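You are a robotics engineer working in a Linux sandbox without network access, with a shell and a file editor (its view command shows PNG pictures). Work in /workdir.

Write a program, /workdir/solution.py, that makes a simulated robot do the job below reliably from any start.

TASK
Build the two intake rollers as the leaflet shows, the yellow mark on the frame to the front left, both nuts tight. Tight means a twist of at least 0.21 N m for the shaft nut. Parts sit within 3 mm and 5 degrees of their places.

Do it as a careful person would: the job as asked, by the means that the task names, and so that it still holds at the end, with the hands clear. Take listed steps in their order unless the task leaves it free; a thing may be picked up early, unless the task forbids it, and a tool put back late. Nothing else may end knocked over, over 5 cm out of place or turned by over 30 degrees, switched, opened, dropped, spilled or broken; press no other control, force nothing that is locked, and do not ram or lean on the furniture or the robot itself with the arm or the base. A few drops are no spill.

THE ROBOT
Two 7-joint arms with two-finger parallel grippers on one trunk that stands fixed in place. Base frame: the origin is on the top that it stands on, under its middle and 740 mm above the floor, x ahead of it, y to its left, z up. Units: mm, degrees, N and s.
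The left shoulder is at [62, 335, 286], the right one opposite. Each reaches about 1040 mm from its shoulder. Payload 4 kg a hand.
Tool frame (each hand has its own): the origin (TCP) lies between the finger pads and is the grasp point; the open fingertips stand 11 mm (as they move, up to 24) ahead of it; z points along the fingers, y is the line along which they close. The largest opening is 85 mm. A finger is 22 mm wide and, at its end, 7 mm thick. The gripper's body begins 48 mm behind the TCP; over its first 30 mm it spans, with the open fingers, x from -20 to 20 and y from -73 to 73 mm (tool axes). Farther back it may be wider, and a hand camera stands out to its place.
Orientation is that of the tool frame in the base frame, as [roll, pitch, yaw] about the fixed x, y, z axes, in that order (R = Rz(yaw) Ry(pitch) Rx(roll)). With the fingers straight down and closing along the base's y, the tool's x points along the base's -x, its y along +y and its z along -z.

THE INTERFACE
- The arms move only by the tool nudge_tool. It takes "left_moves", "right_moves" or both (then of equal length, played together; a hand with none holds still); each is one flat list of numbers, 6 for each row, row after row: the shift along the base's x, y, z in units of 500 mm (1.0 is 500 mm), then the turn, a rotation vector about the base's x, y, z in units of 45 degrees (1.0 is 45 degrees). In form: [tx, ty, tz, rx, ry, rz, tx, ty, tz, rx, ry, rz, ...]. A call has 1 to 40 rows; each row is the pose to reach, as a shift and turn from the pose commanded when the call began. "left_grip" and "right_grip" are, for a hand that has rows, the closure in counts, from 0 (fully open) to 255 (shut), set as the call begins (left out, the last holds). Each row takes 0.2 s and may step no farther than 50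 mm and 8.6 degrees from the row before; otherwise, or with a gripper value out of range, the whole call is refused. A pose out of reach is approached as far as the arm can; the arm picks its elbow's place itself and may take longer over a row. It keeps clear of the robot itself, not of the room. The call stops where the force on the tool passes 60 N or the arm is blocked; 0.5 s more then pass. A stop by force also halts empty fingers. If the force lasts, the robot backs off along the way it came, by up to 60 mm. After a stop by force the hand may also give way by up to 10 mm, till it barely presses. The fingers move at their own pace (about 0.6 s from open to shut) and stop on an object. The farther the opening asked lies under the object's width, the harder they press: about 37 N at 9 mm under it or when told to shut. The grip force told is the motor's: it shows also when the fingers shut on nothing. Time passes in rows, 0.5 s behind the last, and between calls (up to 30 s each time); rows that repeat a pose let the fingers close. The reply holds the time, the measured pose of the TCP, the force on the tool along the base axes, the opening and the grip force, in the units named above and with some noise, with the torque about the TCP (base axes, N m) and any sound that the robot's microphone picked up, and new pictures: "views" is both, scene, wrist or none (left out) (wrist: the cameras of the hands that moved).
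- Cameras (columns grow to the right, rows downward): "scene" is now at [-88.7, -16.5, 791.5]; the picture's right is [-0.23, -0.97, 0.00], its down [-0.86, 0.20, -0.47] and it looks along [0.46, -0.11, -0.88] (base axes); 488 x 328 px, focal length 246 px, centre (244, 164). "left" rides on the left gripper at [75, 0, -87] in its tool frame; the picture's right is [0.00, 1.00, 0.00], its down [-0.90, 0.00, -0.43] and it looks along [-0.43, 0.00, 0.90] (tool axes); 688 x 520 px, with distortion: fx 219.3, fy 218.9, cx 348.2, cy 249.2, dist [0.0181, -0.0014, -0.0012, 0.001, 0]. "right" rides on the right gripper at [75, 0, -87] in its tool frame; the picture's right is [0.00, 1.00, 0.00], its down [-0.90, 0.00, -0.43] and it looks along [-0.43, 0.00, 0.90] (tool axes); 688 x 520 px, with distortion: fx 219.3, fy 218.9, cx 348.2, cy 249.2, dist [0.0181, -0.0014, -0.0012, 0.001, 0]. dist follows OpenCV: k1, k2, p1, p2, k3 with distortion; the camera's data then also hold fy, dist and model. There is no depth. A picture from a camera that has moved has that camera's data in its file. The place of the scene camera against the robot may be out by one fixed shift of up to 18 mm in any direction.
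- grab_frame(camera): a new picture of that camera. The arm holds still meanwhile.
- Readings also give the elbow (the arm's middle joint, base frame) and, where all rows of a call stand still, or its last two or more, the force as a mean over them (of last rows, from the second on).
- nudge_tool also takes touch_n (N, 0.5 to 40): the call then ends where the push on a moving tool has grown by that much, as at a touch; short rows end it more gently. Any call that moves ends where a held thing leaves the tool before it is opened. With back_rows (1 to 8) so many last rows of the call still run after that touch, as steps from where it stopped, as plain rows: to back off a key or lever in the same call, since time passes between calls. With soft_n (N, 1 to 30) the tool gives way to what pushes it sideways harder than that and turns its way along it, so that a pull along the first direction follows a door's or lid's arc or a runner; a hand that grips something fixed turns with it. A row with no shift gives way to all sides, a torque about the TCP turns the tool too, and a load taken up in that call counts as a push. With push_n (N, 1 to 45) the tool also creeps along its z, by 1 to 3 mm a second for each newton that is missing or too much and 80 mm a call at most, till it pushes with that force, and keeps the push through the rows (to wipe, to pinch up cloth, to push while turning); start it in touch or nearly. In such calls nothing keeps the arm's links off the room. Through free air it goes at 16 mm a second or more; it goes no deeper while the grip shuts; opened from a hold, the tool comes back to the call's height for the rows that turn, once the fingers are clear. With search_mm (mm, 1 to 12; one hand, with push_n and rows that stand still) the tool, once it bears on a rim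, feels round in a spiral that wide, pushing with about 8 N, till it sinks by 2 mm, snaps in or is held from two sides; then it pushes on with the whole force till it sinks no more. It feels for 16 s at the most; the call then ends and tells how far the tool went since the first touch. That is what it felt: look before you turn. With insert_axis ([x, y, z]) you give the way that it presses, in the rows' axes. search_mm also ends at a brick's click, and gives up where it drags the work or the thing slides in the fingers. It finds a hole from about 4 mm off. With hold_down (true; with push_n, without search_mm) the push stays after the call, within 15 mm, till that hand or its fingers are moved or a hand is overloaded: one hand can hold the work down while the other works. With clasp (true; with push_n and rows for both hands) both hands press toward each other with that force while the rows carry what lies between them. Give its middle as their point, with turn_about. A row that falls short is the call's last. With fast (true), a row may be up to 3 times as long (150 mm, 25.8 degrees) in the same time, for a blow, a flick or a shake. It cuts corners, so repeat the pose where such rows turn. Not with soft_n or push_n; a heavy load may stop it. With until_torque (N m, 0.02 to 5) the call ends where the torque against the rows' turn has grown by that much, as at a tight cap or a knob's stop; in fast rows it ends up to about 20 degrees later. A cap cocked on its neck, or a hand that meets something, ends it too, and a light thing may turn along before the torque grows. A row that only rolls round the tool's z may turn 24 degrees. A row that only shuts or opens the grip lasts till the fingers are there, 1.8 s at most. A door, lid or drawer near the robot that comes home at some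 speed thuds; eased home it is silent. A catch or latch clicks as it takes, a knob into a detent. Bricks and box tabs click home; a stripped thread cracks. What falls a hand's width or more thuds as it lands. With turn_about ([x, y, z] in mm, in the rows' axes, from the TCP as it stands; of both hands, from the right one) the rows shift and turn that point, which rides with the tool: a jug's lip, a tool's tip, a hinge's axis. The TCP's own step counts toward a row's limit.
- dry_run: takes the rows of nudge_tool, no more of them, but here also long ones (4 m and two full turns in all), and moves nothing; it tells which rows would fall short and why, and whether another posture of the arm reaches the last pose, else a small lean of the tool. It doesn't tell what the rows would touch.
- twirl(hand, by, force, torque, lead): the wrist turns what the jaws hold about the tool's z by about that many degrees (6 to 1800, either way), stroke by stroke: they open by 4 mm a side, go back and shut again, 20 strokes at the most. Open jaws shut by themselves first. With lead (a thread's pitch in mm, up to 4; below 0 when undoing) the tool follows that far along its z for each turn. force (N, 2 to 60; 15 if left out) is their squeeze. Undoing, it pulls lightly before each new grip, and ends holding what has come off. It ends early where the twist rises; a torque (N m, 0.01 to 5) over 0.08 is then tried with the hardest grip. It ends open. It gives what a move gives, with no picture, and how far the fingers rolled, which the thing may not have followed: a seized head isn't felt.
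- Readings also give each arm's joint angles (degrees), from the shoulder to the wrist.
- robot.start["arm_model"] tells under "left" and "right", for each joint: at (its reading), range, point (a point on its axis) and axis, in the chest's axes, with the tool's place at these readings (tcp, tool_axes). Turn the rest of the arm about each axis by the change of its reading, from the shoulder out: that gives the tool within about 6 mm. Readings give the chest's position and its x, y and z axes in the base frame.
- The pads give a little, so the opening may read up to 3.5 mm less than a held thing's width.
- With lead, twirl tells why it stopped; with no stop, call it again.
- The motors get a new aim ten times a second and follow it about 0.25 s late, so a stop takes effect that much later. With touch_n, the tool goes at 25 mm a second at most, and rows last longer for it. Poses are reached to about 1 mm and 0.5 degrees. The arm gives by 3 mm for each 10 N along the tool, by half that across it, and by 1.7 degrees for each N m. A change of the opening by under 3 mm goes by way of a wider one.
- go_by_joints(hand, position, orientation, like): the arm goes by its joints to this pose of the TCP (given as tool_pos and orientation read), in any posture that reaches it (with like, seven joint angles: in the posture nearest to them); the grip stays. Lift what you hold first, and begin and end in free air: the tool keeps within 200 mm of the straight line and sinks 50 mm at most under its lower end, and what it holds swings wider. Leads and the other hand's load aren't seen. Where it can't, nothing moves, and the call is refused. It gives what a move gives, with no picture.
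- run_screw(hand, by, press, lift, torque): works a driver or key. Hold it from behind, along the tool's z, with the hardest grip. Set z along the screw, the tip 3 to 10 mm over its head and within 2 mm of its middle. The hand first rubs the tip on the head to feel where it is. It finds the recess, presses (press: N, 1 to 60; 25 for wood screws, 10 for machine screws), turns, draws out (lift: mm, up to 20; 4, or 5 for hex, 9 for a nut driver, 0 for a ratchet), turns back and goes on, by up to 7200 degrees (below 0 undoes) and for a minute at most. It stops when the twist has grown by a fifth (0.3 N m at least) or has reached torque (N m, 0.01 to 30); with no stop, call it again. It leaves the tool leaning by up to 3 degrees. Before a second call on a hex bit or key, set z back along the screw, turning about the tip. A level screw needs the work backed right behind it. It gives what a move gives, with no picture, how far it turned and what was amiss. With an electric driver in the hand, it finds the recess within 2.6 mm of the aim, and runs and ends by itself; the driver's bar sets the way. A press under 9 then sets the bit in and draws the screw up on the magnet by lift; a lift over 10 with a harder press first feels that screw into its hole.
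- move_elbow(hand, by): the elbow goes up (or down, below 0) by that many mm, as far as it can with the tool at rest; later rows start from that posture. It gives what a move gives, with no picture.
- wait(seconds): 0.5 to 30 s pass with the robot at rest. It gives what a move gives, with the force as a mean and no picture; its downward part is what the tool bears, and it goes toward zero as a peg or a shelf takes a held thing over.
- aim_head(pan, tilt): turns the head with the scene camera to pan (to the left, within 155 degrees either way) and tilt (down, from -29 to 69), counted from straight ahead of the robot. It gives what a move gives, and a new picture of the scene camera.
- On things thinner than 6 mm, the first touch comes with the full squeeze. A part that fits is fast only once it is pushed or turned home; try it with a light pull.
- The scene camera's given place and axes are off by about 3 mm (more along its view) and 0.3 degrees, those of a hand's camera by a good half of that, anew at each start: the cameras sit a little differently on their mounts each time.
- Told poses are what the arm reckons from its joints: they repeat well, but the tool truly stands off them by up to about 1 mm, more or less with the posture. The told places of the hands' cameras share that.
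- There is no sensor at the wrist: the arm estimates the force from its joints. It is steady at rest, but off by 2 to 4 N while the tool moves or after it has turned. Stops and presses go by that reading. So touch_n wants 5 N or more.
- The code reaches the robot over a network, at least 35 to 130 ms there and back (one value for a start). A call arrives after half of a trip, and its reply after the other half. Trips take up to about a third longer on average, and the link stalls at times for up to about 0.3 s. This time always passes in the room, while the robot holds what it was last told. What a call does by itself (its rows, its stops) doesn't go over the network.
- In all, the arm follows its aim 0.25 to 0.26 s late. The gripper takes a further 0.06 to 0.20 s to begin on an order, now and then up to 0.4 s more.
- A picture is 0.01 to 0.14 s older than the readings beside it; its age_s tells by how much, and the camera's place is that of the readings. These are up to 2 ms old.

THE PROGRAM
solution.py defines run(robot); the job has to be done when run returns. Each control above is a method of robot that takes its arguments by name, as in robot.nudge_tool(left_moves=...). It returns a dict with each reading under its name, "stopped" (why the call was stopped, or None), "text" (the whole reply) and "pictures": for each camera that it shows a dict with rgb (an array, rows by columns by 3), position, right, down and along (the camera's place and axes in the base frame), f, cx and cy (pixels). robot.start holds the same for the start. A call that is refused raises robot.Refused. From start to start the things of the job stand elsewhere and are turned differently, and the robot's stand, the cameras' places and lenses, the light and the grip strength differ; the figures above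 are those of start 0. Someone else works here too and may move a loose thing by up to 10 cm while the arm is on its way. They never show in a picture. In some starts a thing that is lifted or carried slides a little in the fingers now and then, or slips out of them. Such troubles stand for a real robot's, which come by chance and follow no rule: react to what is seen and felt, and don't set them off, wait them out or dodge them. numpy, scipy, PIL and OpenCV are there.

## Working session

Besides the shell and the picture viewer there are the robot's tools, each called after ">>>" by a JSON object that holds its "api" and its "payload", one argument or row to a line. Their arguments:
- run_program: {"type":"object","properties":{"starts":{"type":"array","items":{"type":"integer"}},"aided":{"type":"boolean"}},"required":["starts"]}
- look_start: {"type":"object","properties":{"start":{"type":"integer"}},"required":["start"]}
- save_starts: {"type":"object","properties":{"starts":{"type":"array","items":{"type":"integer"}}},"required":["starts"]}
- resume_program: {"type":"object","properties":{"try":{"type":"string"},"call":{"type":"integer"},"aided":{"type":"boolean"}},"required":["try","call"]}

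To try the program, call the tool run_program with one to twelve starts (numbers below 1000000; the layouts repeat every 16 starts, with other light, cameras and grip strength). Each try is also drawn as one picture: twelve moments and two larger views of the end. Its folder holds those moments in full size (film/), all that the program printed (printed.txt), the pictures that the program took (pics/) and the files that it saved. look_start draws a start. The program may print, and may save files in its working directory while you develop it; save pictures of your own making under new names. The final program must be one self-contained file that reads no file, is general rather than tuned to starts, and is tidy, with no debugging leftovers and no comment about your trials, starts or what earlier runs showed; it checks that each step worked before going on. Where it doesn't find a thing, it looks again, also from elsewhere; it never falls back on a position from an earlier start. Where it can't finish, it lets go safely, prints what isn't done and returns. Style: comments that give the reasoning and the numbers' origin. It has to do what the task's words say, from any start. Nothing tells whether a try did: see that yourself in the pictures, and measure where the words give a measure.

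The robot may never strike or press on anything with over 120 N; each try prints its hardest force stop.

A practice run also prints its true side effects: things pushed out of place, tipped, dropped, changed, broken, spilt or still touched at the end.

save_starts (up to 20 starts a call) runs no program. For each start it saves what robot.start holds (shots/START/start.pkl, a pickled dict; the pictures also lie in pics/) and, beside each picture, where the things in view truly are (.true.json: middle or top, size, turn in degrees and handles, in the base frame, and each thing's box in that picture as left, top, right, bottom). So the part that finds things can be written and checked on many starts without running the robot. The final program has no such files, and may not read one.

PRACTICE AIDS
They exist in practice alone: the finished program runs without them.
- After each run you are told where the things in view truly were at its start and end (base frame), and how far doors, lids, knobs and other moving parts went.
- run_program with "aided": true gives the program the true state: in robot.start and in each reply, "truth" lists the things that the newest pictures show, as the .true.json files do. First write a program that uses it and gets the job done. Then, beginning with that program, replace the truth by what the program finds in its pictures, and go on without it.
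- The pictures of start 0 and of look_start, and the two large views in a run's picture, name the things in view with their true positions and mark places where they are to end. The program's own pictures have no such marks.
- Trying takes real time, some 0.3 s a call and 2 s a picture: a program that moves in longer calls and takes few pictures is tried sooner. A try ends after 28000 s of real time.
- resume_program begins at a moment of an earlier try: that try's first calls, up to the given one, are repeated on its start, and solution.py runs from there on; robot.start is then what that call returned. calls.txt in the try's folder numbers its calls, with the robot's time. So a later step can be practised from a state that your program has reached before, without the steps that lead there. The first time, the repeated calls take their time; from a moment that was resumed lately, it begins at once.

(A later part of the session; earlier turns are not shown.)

```bash
cd /workdir; wc -l src/*.py; awk 'length>120 && !/# DEV$/ {print FILENAME": "FNR}' src/*.py; cat src/a_geom.py src/b_view.py
```

```text
   130 src/a_geom.py
   202 src/b_view.py
   140 src/c_fixed.py
    95 src/d_shape.py
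   429 src/e_bench.py
   234 src/f_arm.py
   308 src/g_plan.py
   518 src/h_build.py
  2056 total
src/c_fixed.py: 40
src/e_bench.py: 147
src/e_bench.py: 154
src/e_bench.py: 285
src/e_bench.py: 351
src/e_bench.py: 422
src/f_arm.py: 139
src/g_plan.py: 89
src/g_plan.py: 146
src/g_plan.py: 190
src/g_plan.py: 293
src/h_build.py: 109
src/h_build.py: 114
src/h_build.py: 129
src/h_build.py: 222
src/h_build.py: 235
src/h_build.py: 258
src/h_build.py: 428
src/h_build.py: 505
"""Build the two intake rollers of the leaflet.

The hands survey the table and a small model of it is kept (board, frame, leaflet, loose parts). Each ring is then
taken with the tool leaning so that the hand camera looks straight down its bore, measured in the fingers, set on its
shaft and led down it. Rings that lie, lean or sit in a tight corner are first stood upright on the board. The side
plate and the two nuts follow. Lengths are in mm, angles in degrees, everything in the base frame unless said.
"""
from functools import cached_property
from itertools import product

import cv2
import numpy as np
from scipy import ndimage
from scipy.spatial.transform import Rotation

# ---------------------------------------------------------------------------------------------------------------------
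# The kit, as measured in close pictures. Board and frame axes: x to their front (label, yellow mark), y along them.
# ---------------------------------------------------------------------------------------------------------------------

# Leaflet steps 2 to 8, from the bottom: (shaft at the yellow mark, other shaft). Step 9 is the plate, 10 the nuts.
STEPS = [('long', 'short'), ('green', 'orange'), ('short', 'short'), ('orange', 'green'),
         ('short', 'short'), ('green', 'orange'), ('short', 'long')]
JOBS = [(kind, shaft) for kinds in STEPS for shaft, kind in enumerate(kinds)] + [('plate', 0), ('nut', 0), ('nut', 1)]
KIT = {'green': 3, 'orange': 3, 'plate': 1, 'nut': 2, 'short': 6, 'long': 2}
NAMES = {'green': 'green wheel', 'orange': 'orange wheel', 'plate': 'side plate', 'nut': 'shaft nut',
         'short': 'short spacer', 'long': 'long spacer'}
SHAFT_NAMES = ('the shaft at the yellow mark', 'the other shaft')
WHEELS = ('green', 'orange')
RADIUS = {'green': 25.2, 'orange': 25.2, 'short': 10.6, 'long': 10.6, 'nut': 14.3}
HEIGHT = {'green': 19.05, 'orange': 19.05, 'short': 12.7, 'long': 25.4, 'nut': 14.0, 'plate': 8.0}
BORE = {'short': 7.45, 'long': 7.45, 'nut': 4.0, 'plate': 4.25}
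COLLAR = (8.0, 4.0)     # radius and height of the collar under a nut's knurled head; a nut only goes on collar first
PLATE_HALF = (19.0, 75.0)
PLATE_HOLES = (-55.0, -22.0, 0.0, 22.0, 55.0)

TABLE, TABLE_HALF = (-209.0, 0.0), (396.0, 595.0)
BOARD_HALF, BOARD_TOP = (150.0, 398.0), 12.0
PEGS = [(75, s * y) for s in (-1, 1) for y in (140, 200, 260)] + [(-5, -285), (-5, 285), (-90, 350), (-15, 350)]
PEG_RADIUS, PEG_TOP = 6.0, 21.0
RAILS, RAIL_HALF, RAIL_TOP = [(-53, -355), (13, -355)], (4.0, 24.0), 22.0
LABEL, LABEL_HALF = (138.0, 0.0), (8.0, 55.0)

FRAME_HALF, FRAME_TOP, SEAT_Z = (46.2, 93.0), 28.0, 29.0
MARK, MARK_HALF = (38.0, -55.0), (6.0, 15.0)
SHAFT_Y = (-55.0, 55.0)             # the corners of both hexagons point along the frame
LEDGE_Z, HEX_TOP = 147.0, 151.0      # foot and head of the hexagon's chamfer; a ring that is off catches at the foot
TIP_Z, TIP_RADII = 170.0, (3.0, 3.2, 3.5, 3.8)       # a stud's end, from its flat out to the foot of its chamfer
PITCH = 1.25            # of the M8 studs; a nut drops 4 mm onto one before its thread takes

# The leaflet's sheet leans back at 60 degrees; x is the way it faces, from the middle of its stand.
SHEET_HALF, SHEET_FOOT, SHEET_HEAD, SHEET_TOP = 210.0, 99.0, -52.0, 266.0
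STAND_HALF = (100.0, 210.0)

UP = np.array([0.0, 0.0, 1.0])


class Trouble(Exception):
    """A step did not work out; the caller may try it another way."""


# ---------------------------------------------------------------------------------------------------------------------
# Poses (4 x 4 matrices)
# ---------------------------------------------------------------------------------------------------------------------

def turn(vector):
    return Rotation.from_rotvec(np.asarray(vector, float), degrees=True).as_matrix()


def turn_vector(matrix):
    return Rotation.from_matrix(matrix).as_rotvec(degrees=True)


def rot_z(angle):
    c, s = np.cos(np.radians(angle)), np.sin(np.radians(angle))
    return np.array([[c, -s, 0], [s, c, 0], [0, 0, 1]])


def rot_y(angle):
    c, s = np.cos(np.radians(angle)), np.sin(np.radians(angle))
    return np.array([[c, 0, s], [0, 1, 0], [-s, 0, c]])


def pose(position=(0, 0, 0), rotation=None):
    out = np.eye(4)
    out[:3, 3] = position
    if rotation is not None:
        out[:3, :3] = rotation
    return out


def inverse(p):
    return pose(-p[:3, :3].T @ p[:3, 3], p[:3, :3].T)


def apply(p, points):
    return np.asarray(points, float) @ p[:3, :3].T + p[:3, 3]


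def shifted(p, by):
    return pose(p[:3, 3] + by, p[:3, :3])


def yaw_of(p):
    return np.degrees(np.arctan2(p[1, 0], p[0, 0]))


def angle_between(a, b):
    return np.degrees(np.arccos(np.clip(a @ b, -1, 1)))


def tilt_of(p):
    return angle_between(p[:3, 2], UP)


def wrap(angle, period=360.0):
    return (angle + period / 2) % period - period / 2


def unit(v):
    return v / (np.linalg.norm(v, axis=-1, keepdims=True) + 1e-12)


def ramp(value, zero, one):
    return np.clip((value - zero) / (one - zero), 0, 1)


def lattice(xs, ys, zs):
    return np.stack(np.meshgrid(xs, ys, zs, indexing='ij'), -1).reshape(-1, 3).astype(float)


# ---------------------------------------------------------------------------------------------------------------------
# Pictures, and fitting outlines to them
# ---------------------------------------------------------------------------------------------------------------------

WOOD = np.array([200.0, 160.0, 100.0])      # pictures are scaled so that the board has this colour


def sample(image, pixels, interpolation=cv2.INTER_LINEAR):
    """Values of an image at fractional pixels of any array shape."""
    flat = np.clip(pixels.reshape(-1, 2), -1e4, 1e4).astype(np.float32)
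    count = len(flat)
    flat = np.resize(flat, (count // 256 + 1, 256, 2))      # remap wants a map with short sides
    values = cv2.remap(image, flat, None, interpolation, borderMode=cv2.BORDER_REPLICATE)
    return values.reshape((-1,) + image.shape[2:])[:count].reshape(pixels.shape[:-1] + image.shape[2:])


class View:
    """One picture with its camera. offset corrects the camera's told place, in the camera's own axes."""

    def __init__(self, picture, offset=(0, 0, 0), opening=None, camera=None):
        self.rgb = np.asarray(picture['rgb'], np.float32)
        self.axes = unit(np.array([picture['right'], picture['down'], picture['along']], float))
        self.position = np.asarray(picture['position'], float) + np.asarray(offset, float) @ self.axes
        self.focal = np.array([picture['f'], picture.get('fy', picture['f'])], float)
        # The told centre counts from the picture's corner, array indices from the first pixel's middle.
        self.centre = np.array([picture['cx'], picture['cy']], float) - 0.5
        self.dist = np.array(picture.get('dist', np.zeros(5)), float)
        self.camera, self.opening = camera, opening         # its name, and the opening of the fingers in the picture
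        self.gain = np.ones(3, np.float32)
        self.covered = np.zeros(self.rgb.shape[:2], np.uint8)

    def slopes(self, points):
        local = (np.asarray(points, float) - self.position) @ self.axes.T
        return np.clip(local[..., :2] / np.maximum(local[..., 2:], 1e-3), -2.2, 2.2)

    def project(self, points):
        xy = self.slopes(points)
        x, y = xy[..., 0], xy[..., 1]
        k1, k2, p1, p2, k3 = self.dist
        r2 = x * x + y * y
        scale = 1 + r2 * (k1 + r2 * (k2 + r2 * k3))
        bent = np.stack([x * scale + 2 * p1 * x * y + p2 * (r2 + 2 * x * x),
                         y * scale + p1 * (r2 + 2 * y * y) + 2 * p2 * x * y], -1)
        return bent * self.focal + self.centre

    def cover(self, points):
        """Leave out what a convex thing with these points hides."""
        ahead = points[(points - self.position) @ self.axes[2] > 5]
        if len(ahead) > 2:
            cv2.fillConvexPoly(self.covered, cv2.convexHull(np.round(self.project(ahead)).astype(np.int32)), 1)

    def sees(self, points):
        """In the picture, not covered, and not behind this camera's own gripper (outlined in ray slopes)."""
        pixels = self.project(points)
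        seen = ((pixels > 3) & (pixels < np.array(self.rgb.shape[1::-1]) - 4)).all(-1)
        seen &= sample(self.covered, pixels, cv2.INTER_NEAREST) == 0
        if self.opening is not None:
            xy = self.slopes(points)
            side, down = np.abs(xy[..., 0]), xy[..., 1]
            tip = 0.07 + 0.07 * (self.opening / 85) ** 2
            gap = self.opening / 250 - 0.02
            arms = (side > gap) & (side < gap + 0.14 + 1.5 * (down - tip)) & (down > tip)
            seen &= ~arms & (down < np.where(side > gap, 0.40, 0.58))
        return seen

    def colours(self, points):
        return sample(self.rgb, self.project(points)) * self.gain

    @cached_property
    def edges(self):
        """Direction of the colour gradient as a doubled angle, so of either sign; of length near 1 on a clear edge."""
        gx, gy = (cv2.Sobel(self.rgb, -1, *order, scale=1 / 8) for order in ((1, 0), (0, 1)))
        xx, xy, yy = (gx * gx).mean(-1), (gx * gy).mean(-1), (gy * gy).mean(-1)
        return np.dstack([xx - yy, 2 * xy]) / (cv2.dilate(xx + yy, np.ones((3, 3))) + 30)[..., None]


def tints(rgb):
    """log(R/G) and log(G/B): they don't change with exposure, and a colour cast only shifts them."""
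    logs = np.log(rgb + 5)
    return logs[..., 0] - logs[..., 1], logs[..., 1] - logs[..., 2]


def mean_over(views, points, measure, prior=0.3):
    """Mean of a colour measure over the views that see each point, drawn to zero where few do."""
    total, count = 0.0, prior
    for view in views:
        seen = view.sees(points)
        total, count = total + seen * measure(view.colours(points)), count + seen
    return total / count


def polygon(corners, z=0.0, step=2.0, closed=True):
    """Outline samples as rows of (point, direction), left out at the corners, where edges blur into each other."""
    corners = np.array(corners, float)
    if corners.shape[1] == 2:
        corners = np.c_[corners, np.full(len(corners), z)]
    rows = []
    for a, b in zip(corners, np.roll(corners, -1, 0) if closed else corners[1:]):
        count = max(1, int(np.linalg.norm(b - a) / step) - 1)
        rows += [np.r_[a + (b - a) * (i + 1) / (count + 1), unit(b - a)] for i in range(count)]
    return np.array(rows)


def rectangle(half, z, step, middle=(0, 0)):
    return polygon(np.array([(1, 1), (-1, 1), (-1, -1), (1, -1)]) * half + middle, z, step)


def circle(radius, z, count, middle=(0, 0)):
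    angle = np.arange(count) * 2 * np.pi / count
    c, s = np.cos(angle), np.sin(angle)
    return np.c_[radius * c + middle[0], radius * s + middle[1], np.full(count, z), -s, c, np.zeros(count)]


def in_picture(view, where, outline):
    """Pixels of an outline at a pose, and the unit normals there."""
    pixels = view.project(apply(where, outline[:, :3]))
    along = unit(view.project(apply(where, outline[:, :3] + 0.2 * outline[:, 3:6])) - pixels)
    return pixels, np.c_[-along[:, 1], along[:, 0]]


def edge_match(view, where, outline, shifts):
    """How well an outline lies on edges (-1 to 1), for each of some small shifts of its pose."""
    if len(outline) < 6:
        return np.zeros(len(shifts))
    _, normals = in_picture(view, where, outline)
    doubled = np.c_[normals[:, 0] ** 2 - normals[:, 1] ** 2, 2 * normals[:, 0] * normals[:, 1]]
    pixels = view.project(apply(where, outline[:, :3]) + shifts[:, None])
    return (sample(view.edges, pixels) * doubled).sum(-1).mean(-1)


def edge_offsets(view, pixels, normals, reach, tint=None):
    """For each pixel, how far along its normal the best edge lies, and its contrast in grey levels a pixel.

    tint (weights of R, G, B) asks for edges where that mix falls outward; without it any change of colour counts.
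    """
    steps = np.arange(-reach - 1, reach + 1.01, 0.5)
    profile = sample(view.rgb, pixels[:, None] + steps[:, None] * normals[:, None], cv2.INTER_CUBIC)
    change = (profile[:, :-2] - profile[:, 2:]) * view.gain
    strength = np.sqrt((change ** 2).mean(-1)) if tint is None else np.maximum(change @ tint, 0)
    steps = steps[2:-2]
    before, here, after = strength[:, :-2], strength[:, 1:-1], strength[:, 2:]
    peaks = np.where((here >= before) & (here >= after), here, 0)
    # Beyond a clear contrast, nearness decides between edges.
    best = np.argmax(peaks / (peaks + 12) * np.exp(-0.5 * (steps / reach) ** 2), 1)
    rows = np.arange(len(best))
    a, b, c = before[rows, best], here[rows, best], after[rows, best]
    between = np.clip(0.25 * (c - a) / np.maximum(2 * b - a - c, 1e-3), -0.25, 0.25)
    return steps[best] + between, peaks[rows, best]


FLAT = (1, 1, 0, 0, 0, 1)       # freedoms of a fit: shifts along and turns about its three axes
SLIDE = (1, 1, 0, 0, 0, 0)
SHIFT = (1, 1, 1, 0, 0, 0)
LEVEL = (1, 1, 1, 0, 0, 1)
FREE = (1, 1, 1, 1, 1, 1)


def nudged(where, step):
    return pose(where[:3, 3] + step[:3], turn(step[3:]) @ where[:3, :3])


def fit_outline(views, where, outline_for, freedom, reaches, tint=None, axes=np.eye(3)):
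    """Move a pose till its outline lies on the pictures' edges (robust Gauss-Newton, one round for each reach in px).

    outline_for(view, pose) gives the visible outline in the thing's own axes. Returns the pose and the share of the
    outline that has an edge right on it.
    """
    free = np.flatnonzero(freedom)
    share = 0.0
    for reach in reaches:
        slopes, offsets, contrasts = [], [], []
        for view in views:
            outline = outline_for(view, where)
            if len(outline) < 6:
                continue
            pixels, normals = in_picture(view, where, outline)
            offset, contrast = edge_offsets(view, pixels, normals, reach, tint)
            points = apply(where, outline[:, :3])
            arms = np.radians(points - where[:3, 3])
            motions = np.stack([0 * arms + axes[:, i] if i < 3 else np.cross(axes[:, i - 3], arms) for i in free])
            slopes.append(((view.project(points + 0.1 * motions) - pixels) * normals).sum(-1).T / 0.1)
            offsets.append(offset)
            contrasts.append(contrast)
        if not slopes:
            return where, 0.0
        slope, offset, contrast = np.vstack(slopes), np.concatenate(offsets), np.concatenate(contrasts)
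        trust = ramp(contrast, 2.5, 9.0)        # grain alone gives about 2.5
        step = np.zeros(6)
        for scale in (reach, reach / 2, max(0.4, reach / 4)):
            weight = trust / (1 + ((offset - slope @ step[free]) / scale) ** 2) ** 2
            normal = slope.T @ (slope * weight[:, None]) + 0.02 * np.eye(len(free))
            step[free] = np.linalg.solve(normal, slope.T @ (weight * offset))
        where = nudged(where, np.r_[axes @ step[:3], axes @ step[3:]])
        share = float(np.mean(trust * np.exp(-0.5 * ((offset - slope @ step[free]) / 0.6) ** 2)))
    return where, share


def unhidden(outline):
    """outline_for of a fixed outline that only the gripper may hide."""
    return lambda view, where: outline[view.sees(apply(where, outline[:, :3]))]
```

```bash
cd /workdir; cat src/h_build.py | head -420
```

```text
# ---------------------------------------------------------------------------------------------------------------------
# The job
# ---------------------------------------------------------------------------------------------------------------------

TOUCH = 8.0             # N; the arm's force reading is off by up to 4 while it moves
PASS_OVER = 14.0        # of plate and nut over the studs while they go sideways: room for a slide in the fingers
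NUT_TORQUE = 0.40       # N m: the 0.21 asked for, and room for the wrist's error of up to 0.15
CHECK_TORQUE = 0.30     # for the second try, as a weak grip begins to slide on the knurl at 0.4
NUT_RUN = (1700, 2400)  # degrees within which a nut gets tight: 8 mm at its pitch are 2300, less what it drops
SURVEY_Z = 320.0
SURVEY = [((350, 430), (400, -130)), ((570, 400), (630, -130)), ((630, 130), (570, -400)), ((400, 130), (350, -430))]


def bottom(tool, load):
    """Height of the lower face of a part that is held level."""
    return apply(tool, load.place)[2] - HEIGHT[load.kind] / 2


class Builder:
    def __init__(self, robot):
        self.link = Link(robot)
        self.arms = (Arm(self.link, 'left'), Arm(self.link, 'right'))
        self.bench = self.planner = None
        self.last_place = None      # of the part last worked on: where to look first if it goes missing
        self.rolls = ([], [])       # how far the fingers have turned each shaft's nut, call by call
        self.tight = []             # shafts whose nut is tight

    # Looking ---------------------------------------------------------------------------------------------------------

    def move_both(self, targets):
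        count = max(len(arm.steps_to(target)) for arm, target in zip(self.arms, targets))
        steps = {arm.name: arm.steps_to(target, count=count) for arm, target in zip(self.arms, targets)}
        self.link.call('nudge_tool', **{f'{name}_moves': as_rows([*rows, rows[-1]]) for name, rows in steps.items()})

    def survey(self, shift):
        """Both cameras look down from four places each, well over anything on the table, and the model is set up."""
        self.move_both([shifted(arm.tool, UP * max(0, SURVEY_Z + 50 - arm.tool[2, 3])) for arm in self.arms])
        for arm, place in zip(self.arms, SURVEY[0]):
            arm.swing(backward(arm.side, pose((*place, SURVEY_Z + 50), lean(0, 10))[None], 0, 1)[0])
        shots = {arm: [] for arm in self.arms}
        for places in SURVEY:
            self.move_both([pose(np.add((*place, SURVEY_Z), shift), lean(0, 10)) for place in places])
            for arm in self.arms:
                shots[arm].append((arm.picture(), [each.joints for each in self.arms]))
        views = []
        for arm in self.arms:
            arm.offset = mount_offset([picture for picture, _ in shots[arm]], arm.tool)
            views += [View(picture, arm.offset, WIDE_OPEN, arm.name) for picture, _ in shots[arm]]
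        board = find_board(views)
        owners = [(arm, postures) for arm in self.arms for _, postures in shots[arm]]
        for view, (arm, _) in zip(views, owners):
            arm.gain = balance(view, board, arm.gain)
        self.bench = Bench(board, find_frame(views, board), find_leaflet(views, board))
        self.planner = Planner(self.bench, self.arms)
        for view, (arm, postures) in zip(views, owners):
            self.cover(view, arm, postures)
        self.bench.parts = find_parts(views, self.bench)

    def cover(self, view, owner, postures):
        """Mark in a picture all that hides the table: the fixed things and the arms."""
        self.bench.cover(view)
        ball = unit(lattice(*[(-1, -0.4, 0.4, 1)] * 3))
        for arm, joints in zip(self.arms, postures):
            view.cover(post_points(BASE_RADIUS + 4, 0, SHOULDER[2], SHOULDER[:2] * (1, arm.side)))
            balls = arm_balls(arm.side, joints, arm.balls())[0]
            for *middle, radius, _ in balls[:16] if arm is owner else balls:
                view.cover(middle + ball * (radius + 5))

    def look(self, arm, lifted=True):
        """A new picture. If the hand holds a part, its pose in the fingers is measured anew."""
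        view = View(arm.picture(), arm.offset, arm.opening, arm.name)
        arm.gain = balance(view, self.bench.board, arm.gain)
        if arm.load is not None:
            if arm.load.kind == 'nut':
                where, arm.load.score = locate_held_nut(view, arm.tool, arm.load, lifted)
            else:
                where, arm.load.score = locate_held(view, arm.tool, arm.load)
            log('held', arm.load.kind, apply(inverse(arm.tool), where[:3, 3]), 'moved', where[:3, 3] - apply(arm.tool, arm.load.place), turn_vector(where[:3, :3] @ (arm.tool @ arm.load.pose)[:3, :3].T), arm.load.score)  # DEV
            arm.load.pose = inverse(arm.tool) @ where
            view.cover(SHAPES[arm.load.kind].corners(where @ np.diag([1.1, 1.1, 1, 1])))
        self.cover(view, arm, [each.joints for each in self.arms])
        return view

    def refresh(self, views, place, reach):
        """Bring the loose parts around a place up to date. Those that the views don't show are kept."""
        def local(point):
            return apply(inverse(self.bench.board), point)[:2]

        def in_sight(part):
            rim = SHAPES[part.kind].corners(part.pose)
            return max(view.sees(rim).mean() for view in views) > 0.9

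        # Each posture of an arm has its own error of about 1 mm, so the board's edge is taken from these views too.
        edge = rectangle(BOARD_HALF, BOARD_TOP, 6)
        edge = edge[np.linalg.norm(edge[:, :2] - local(place), axis=1) < 200]
        board, share = fit_outline(views, self.bench.board, unhidden(edge), SLIDE, (3, 2), WOOD_EDGE)
        log('board', (board - self.bench.board)[:2, 3], share)  # DEV
        if share > 0.4:
            self.bench.board = board
        kept = [part for part in self.bench.parts
                if np.abs(local(part.place) - local(place)).max() > reach - 6 or not in_sight(part)]
        found = find_parts(views, self.bench, local(place), (reach, reach), kept,
                           [part for part in self.bench.parts if part not in kept])
        self.bench.parts = self.bench.likeliest(kept + found)
        log('found', [(p.kind, p.place, tilt_of(p.pose), yaw_of(p.pose) % 60, p.score) for p in found])  # DEV
        return [part for part in found if part in self.bench.parts]

    def inspect(self, plan):
        """Look at a part from two sides at close range, ending over it. Returns it as now seen, or None if it has gone."""
        arm, visit = plan.arm, plan.visit
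        back = -unit((visit.work[:3, 0] + visit.work[:3, 2]) * (1, 1, 0))
        asides = [shifted(visit.hover, rot_z(angle) @ back * far + UP * high)
                  for far, high in ((80, 0), (80, 50), (50, 20)) for angle in (0, 40, -40, 75, -75)]
        arm.move(next((aside for aside in asides if self.planner.is_near(arm, [aside, visit.hover], visit.opening)), arm.tool),
                 opening=visit.opening)
        views = [self.look(arm)]
        arm.move(visit.hover)
        views.append(self.look(arm))
        for part in self.refresh(views, visit.part.place, 75):
            if part.kind == visit.part.kind and np.linalg.norm(part.place - visit.part.place) < 15:
                return part
        if visit.part in self.bench.parts:      # its place is hidden from this side
            self.planner.shun()
            self.bench.parts.remove(visit.part)
        self.refresh(views, visit.part.place, 150)
        return None

    def search(self, kind, count, looks):
        """Look over the table from up to so many places, nearest the last work first, till count of a kind are known."""
        places = list(apply(self.bench.board, lattice((100, -120, -400), np.linspace(-460, 460, 5), [0])))
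        if self.last_place is not None:
            first = self.last_place * (1, 1, 0)
            places = [first] + sorted(places, key=lambda place: np.linalg.norm(place - first))
        for place in places[:looks]:
            visits = []
            for azimuth, high in product(AZIMUTHS[::2], (320, 420)):
                eye, axes = place + UP * high - rot_z(azimuth)[:, 0] * 50, lean(azimuth, 15)
                visits.append(Visit(pose(eye - axes @ CAMERA, axes), WIDE_OPEN, WIDE_OPEN, high / 10, hover=0))
            try:
                plan = self.planner.choose(self.arms, visits)
            except Trouble:
                continue
            self.planner.travel(plan)
            plan.arm.move(plan.visit.work, opening=WIDE_OPEN)
            self.refresh([self.look(plan.arm)], place, 220)
            if len(self.bench.loose(kind)) >= count:
                return

    # Taking and setting down -----------------------------------------------------------------------------------------

    def pick(self, kind, onward):
        """Take the part of a kind that is easiest to get, once a close look has confirmed it."""
        seen = None
        for attempt in range(7):
            if not self.bench.loose(kind):
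                self.search(kind, 1, None)
            if not self.bench.loose(kind):
                raise Trouble('no such part is to be seen on the table')
            plan = self.plan_grip([seen] if seen else self.bench.loose(kind), onward)
            self.last_place = plan.visit.part.place
            self.planner.travel(plan)
            if plan.visit.part is seen and (attempt > 2 or not plan.way):
                self.take(plan)
                return
            seen = self.inspect(plan)
        raise Trouble('the part is never where it was seen')

    def plan_grip(self, parts, onward):
        """The plan to take one of some parts or, if they are all hemmed in, one of their neighbours."""
        try:
            return self.planner.choose(self.arms, [visit for part in parts for visit in grips(part)], onward)
        except Trouble:
            places = np.array([part.place for part in parts])
            near = [part for part in self.bench.parts if part not in parts and part.distance(places).min() < 50]
            return self.planner.choose(self.arms, [visit for part in near for visit in grips(part)])

    def take(self, plan):
        arm, visit, part = plan.arm, plan.visit, plan.visit.part
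        arm.move(shifted(visit.work, UP * 40), opening=visit.opening)
        arm.move(visit.work, pace=5, touch_n=TOUCH)
        if arm.tool[2, 3] - visit.work[2, 3] > 2.5:
            raise Trouble('a finger met something on the way down')
        arm.grip(visit.shut - 10)
        if not -3.5 < arm.opening - visit.shut < 1.5:
            arm.grip(visit.opening)
            raise Trouble('the fingers did not close on the part')
        held = inverse(arm.tool) @ part.pose
        held[1, 3] = 0      # the fingers centre it, and square it to their pads
        aim = np.sign(held[1, 2]) * np.eye(3)[1] if abs(held[1, 2]) > 0.7 else unit(held[:3, 2] * (1, 0, 1))
        arm.load = Part(part.kind, nudged(held, np.r_[0, 0, 0, np.degrees(np.cross(held[:3, 2], aim))]))
        arm.load.width = arm.opening
        self.bench.parts.remove(part)
        if part.kind == 'nut':
            self.look(arm, lifted=False)
        arm.move(visit.top, pace=25)
        self.look(arm)

    def release(self, arm):
        """Open a little, and draw the hand straight up."""
        width, arm.load = arm.opening, None
        arm.grip(width + 11)
        arm.shift(UP * 30, pace=15)

    def set_down(self, arm):
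        """Put the held part on a free spot of the board, as near upright as the grip allows."""
        load, bench = arm.load, self.bench
        tilts = release_tilts(load.kind, load.pose)
        rest = 0 if tilts.min() < falls_upright(load.kind) + 8 else 90 if tilts.min() < 100 else 180
        angles = LEANS[np.abs(tilts - rest) < np.abs(tilts - rest).min() + 3]
        spots = apply(bench.board, lattice(np.arange(-90, 91, 20), np.arange(-310, 311, 20), [BOARD_TOP + 6]))
        room = self.planner.room(np.c_[spots, np.zeros(len(spots)), np.ones(len(spots))][:, None])[1]
        room = np.minimum(room, np.hypot(*(spots - bench.frame[:3, 3])[:, :2].T) - 120)
        visits = []
        for _ in range(8):
            spot, free = spots[room.argmax()], room.max()
            room[np.linalg.norm(spots - spot, axis=1) < 70] = -np.inf
            for azimuth, angle in product(AZIMUTHS[::2], angles):
                tool = pose(spot - lean(azimuth, angle) @ load.place, lean(azimuth, angle))
                balls = placed(arm.balls(), tool[None])[0]
                tool = shifted(tool, UP * (BOARD_TOP + 2 - (balls[:, 2] - balls[:, 3]).min()))
                clash = self.planner.room(placed(arm.balls(), tool[None]))[1][0]
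                visits.append(Visit(tool, load.width + 11, load.width, 30 * ramp(free, 60, 30) + 100 * ramp(clash, 3, 0)))
        plan = self.planner.choose([arm], visits)
        self.planner.travel(plan)
        arm.move(plan.visit.hover)
        arm.move(shifted(plan.visit.work, -UP), pace=5, touch_n=TOUCH)
        where = arm.tool @ load.pose
        self.release(arm)
        base = face_up(where)
        where = nudged(where, np.r_[0, 0, 0, unit(np.cross(base[:3, 2], UP)) * (tilt_of(base) - rest % 180)])
        bench.parts.append(Part(load.kind, resting(bench, load.kind, where[:3, 3], where[:3, :3])))

    def fetch(self, kind, shaft):
        """Get a part into the fingers the way it goes onto its shaft. Returns the arm."""
        usual = inverse(tool_at(-UP * HEIGHT[kind] / 4, 90, 0 if kind in ('plate', 'nut') else BORE_LEAN, width_of(kind)))
        onward = {arm: self.planner.ends(arm, self.shaft_visits(kind, usual, shaft, True)) for arm in self.arms}
        for _ in range(6):
            if not self.holder:
                self.pick(kind, onward)
            if self.holder.load.kind == kind and self.sits_well(self.holder.load):
                return self.holder
            self.set_down(self.holder)
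        raise Trouble('the part never sat well in the fingers')

    @property
    def holder(self):
        return next((arm for arm in self.arms if arm.load), None)

    @staticmethod
    def sits_well(load):
        """A part has to be well on the pads and clearly measured there; a ring has to show the camera its bore."""
        held = pose(rotation=lean(0, 20)) @ load.pose
        bore = lean(0, 20).T @ face_up(held)[:3, 2]
        if load.tries > 1 or slant(load.kind, held) > 90:
            return False
        if load.kind in ('plate', 'nut'):
            depth = finger_tip(load.width) - load.place[2] + HEIGHT[load.kind] / 2
            return load.score > 0.3 and angle_between(bore, -UP) < 10 and abs(load.place[0]) < load.width / 4 and depth > 3
        return (load.score > 0.5 and angle_between(bore, unit(CAMERA - load.place)) < 6
                and angle_between(bore, lean(0, BORE_LEAN)[2]) < 8)

    # Building --------------------------------------------------------------------------------------------------------

    def aimed(self, held, place, yaw):
        """The tool pose that brings a held part's middle to a place, level, at a yaw against the frame."""
        level = pose(rotation=lean(0, 20))
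        return pose(place, self.bench.frame[:3, :3] @ rot_z(yaw)) @ inverse(inverse(level) @ face_up(level @ held))

    def seat(self, kind, shaft):
        """Where the middle of the next part belongs."""
        z = self.bench.stack_top(shaft) + HEIGHT[kind] / 2
        return self.bench.frame[:3, 3] + UP * z if kind == 'plate' else self.bench.shaft_place(shaft, z)

    def shaft_visits(self, kind, held, shaft, any_yaw=False):
        visits = []
        for yaw in (0, 180) if kind == 'plate' else range(30, 360, 60) if kind in WHEELS and not any_yaw else AZIMUTHS:
            tool = self.aimed(held, self.seat(kind, shaft), yaw)
            # The camera's housing must stay off the stud, and the fingers off the ring below: a ring slides the rest.
            fingers = apply(tool, (-PAD_HALF, 0, finger_tip(width_of(kind))))[2]
            short = max(0.0, TIP_Z + 14 - apply(tool, CAMERA)[2],
                        (kind != 'plate') * (self.bench.stack_top(shaft) + 0.5 - fingers))
            over = TIP_Z + (PASS_OVER if kind in ('plate', 'nut') else 6)
            visits.append(Visit(shifted(tool, UP * short), width_of(kind) + 11, width_of(kind),
                                hover=over - self.bench.stack_top(shaft) - short, yaw=yaw))
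            if kind in ('plate', 'nut'):        # the hand steps back from there to look at the studs
                visits[-1].column[1] = visits[-1].hover @ pose((-145 if kind == 'plate' else -75, 0, 0))
        return visits

    def approach(self, arm, shaft):
        """Carry the held part to just over its stud. Returns the visit."""
        plan = self.planner.choose([arm], self.shaft_visits(arm.load.kind, arm.load.pose, shaft))
        self.planner.travel(plan)
        arm.move(plan.visit.hover, pace=15)
        return plan.visit

    def find_tip(self, arm, shaft):
        """Where this arm, in this posture, sees a stud's tip. The frame is loose, so its model follows half way."""
        expected = self.bench.shaft_place(shaft, TIP_Z)
        tip = locate_tip(self.look(arm), expected)
        log('tip', None if tip is None else tip - expected)  # DEV
        if tip is None:
            arm.rise()
            aside = shifted(arm.tool, -90 * unit(arm.tool[:3, 0] * (1, 1, 0)))
            if self.planner.is_near(arm, [aside]):
                arm.move(aside)
            self.bench.frame = find_frame([self.look(arm)], self.bench.board, self.bench.frame)
            raise Trouble('the stud was not where it should be')
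        self.bench.frame = shifted(self.bench.frame, (tip - expected) / 2)
        if not self.sits_well(arm.load):
            raise Trouble('the part has shifted in the fingers')
        return tip

    def sight_tip(self, arm, shaft, ahead):
        """Step till the stud is that far ahead of the plumb line from the camera, and find its tip."""
        arm.shift((self.bench.shaft_place(shaft) - apply(arm.tool, CAMERA + (ahead, 0, 0))) * (1, 1, 0), pace=25)
        return self.find_tip(arm, shaft)

    def enter(self, arm, middle, yaw, ledge, twist):
        """Lower the held part over middle past a ledge. Its chamfer leads a part on from about 0.8 mm off. Beyond that
        the part is rubbed round on it in a spiral, and then tried again turned by twist either way."""
        load = arm.load

        def over(z, turned):
            return self.aimed(load.pose, (*middle[:2], z + HEIGHT[load.kind] / 2), yaw + turned)

        for turned in (0, twist, -twist):
            arm.move(over(min(ledge + 10, TIP_Z + 3), turned), pace=5, touch_n=TOUCH)
            if ledge < TIP_Z and bottom(arm.tool, load) > TIP_Z - 4:
                raise Trouble('the ring met the stud')
            arm.move(over(ledge - 7, turned), pace=3, touch_n=6)
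            for radii in (None, (0.5, 1.2), (1.2, 2.0)):
                if radii:
                    steps = np.zeros((13, 6))
                    steps[:-1, :2] = polar(np.linspace(*radii, 12), np.arange(12) * 50)
                    arm.play(steps, push_n=4, insert_axis=[0, 0, -1])
                if load.kind == 'nut':      # it sinks so little that a slide in the fingers has to be counted
                    self.look(arm)
                log('entry', apply(arm.tool, load.place)[:2] - middle[:2], bottom(arm.tool, load) - ledge, arm.read('wrist_force'))  # DEV
                if bottom(arm.tool, load) < ledge - (2.3 if load.kind == 'nut' else 3.5):
                    return
        load.tries += 1
        raise Trouble('the part does not go on')

    @staticmethod
    def lead_down(arm, z):
        """Lower the held part along its shaft till its lower face is at z or it meets its seat. Where it binds, the
        push is raised. Returns by how much it stays over z."""
        for push in (TOUCH + 2, TOUCH + 6, TOUCH + 10):
            arm.shift(UP * (z - bottom(arm.tool, arm.load)), pace=5, touch_n=push)
            log('seat', bottom(arm.tool, arm.load) - z, arm.read('wrist_force'))  # DEV
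            if bottom(arm.tool, arm.load) < z + 5:
                break
        return bottom(arm.tool, arm.load) - z

    def thread_ring(self, arm, shaft):
        visit = self.approach(arm, shaft)
        tip = self.find_tip(arm, shaft)
        self.enter(arm, tip, visit.yaw, LEDGE_Z, 3)
        seat, lowest = self.bench.stack_top(shaft), bottom(visit.work, arm.load)
        # It is the fingers that make a ring bind; the last bit it slides by itself once they let go.
        if self.lead_down(arm, seat - 2 if lowest < seat + 1 else lowest) > 13:
            raise Trouble('the ring binds on the shaft')
        self.bench.put(arm.load.kind, shaft)
        self.release(arm)

    def fit_plate(self, arm, shaft):
        visit = self.approach(arm, shaft)
        first, second = [self.sight_tip(arm, each, arm.load.place[0] + 10) for each in (0, 1)]
        along = second - first
        self.bench.frame = pose((first + second) / 2 * (1, 1, 0), rot_z(np.degrees(np.arctan2(-along[0], along[1]))))
        log('studs', np.linalg.norm(along), yaw_of(self.bench.frame))  # DEV
        middle = (first + second) / 2
        arm.move(self.aimed(arm.load.pose, middle + UP * (PASS_OVER + HEIGHT['plate'] / 2), visit.yaw), pace=25)
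        self.enter(arm, middle, visit.yaw, TIP_Z, 1)
        seat = self.bench.stack_top(shaft)
        self.lead_down(arm, seat - 2)
        # With one hole on its stud and the other not, the plate tips in the fingers without much force.
        self.look(arm)
        holes = apply(arm.tool @ arm.load.pose, [(0, y, 0) for y in SHAFT_Y])
        log('holes', holes[:, 2] - seat - 4)  # DEV
        if holes[:, 2].max() - HEIGHT['plate'] / 2 > seat + 6:
            raise Trouble('the plate does not go down over the studs')
        self.bench.put('plate', shaft)
        self.release(arm)

    def fit_nut(self, arm, shaft):
        load = arm.load
        visit = self.approach(arm, shaft)
        tip = self.sight_tip(arm, shaft, 0)
        self.bench.frame = shifted(self.bench.frame, tip - self.bench.shaft_place(shaft, TIP_Z))
        arm.move(self.aimed(load.pose, tip + UP * (PASS_OVER + HEIGHT['nut'] / 2), visit.yaw), pace=25)
        self.enter(arm, tip, visit.yaw, TIP_Z, 0)
        arm.load = None
        self.bench.put('nut', shaft)
        arm.grip(load.width + 8)

    def tighten(self, shaft):
        """Run a nut down that sits on its stud. It counts as tight when it has made its turns and a further try reaches
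        the torque as well. That takes four calls; after twice as many it is left as it is."""
        opening, rolls = width_of('nut') + 8, self.rolls[shaft]
        # The fingers begin 5 mm over the plate, and follow the thread down by 3 mm in each call.
        fingertips = self.bench.shaft_place(shaft, self.bench.stack_top(shaft) - HEIGHT['nut'] + 5)
        visits = [Visit(tool_at(fingertips, azimuth, 0, opening), opening, opening, hover=30) for azimuth in AZIMUTHS]
        plan = self.planner.choose(self.arms, visits)
        self.planner.travel(plan)
        arm, firm = plan.arm, False
        arm.move(plan.visit.work, pace=5, opening=opening, touch_n=TOUCH)
        while len(rolls) < 8:
            if firm and sum(rolls) < NUT_RUN[0]:        # too early: it has gone on askew
                rolls.append(-abs(arm.twirl(-180)['fingers rolled']))
                arm.grip(opening)
            down = sum(rolls) >= NUT_RUN[0 if firm else 1]
            arm.move(tool_at(fingertips, yaw_of(arm.tool), 0, opening), pace=5)     # off plumb it would drag the frame
            reply = arm.twirl(180, torque=CHECK_TORQUE) if down else arm.twirl(900, torque=NUT_TORQUE)
            rolls.append(reply['fingers rolled'])
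            if arm.opening < width_of('nut') - 3:
                self.bench.stacks[shaft].pop()
                rolls.clear()
                raise Trouble('the nut has come off its stud')
            firm = 'rose to the torque' in reply['text']
```

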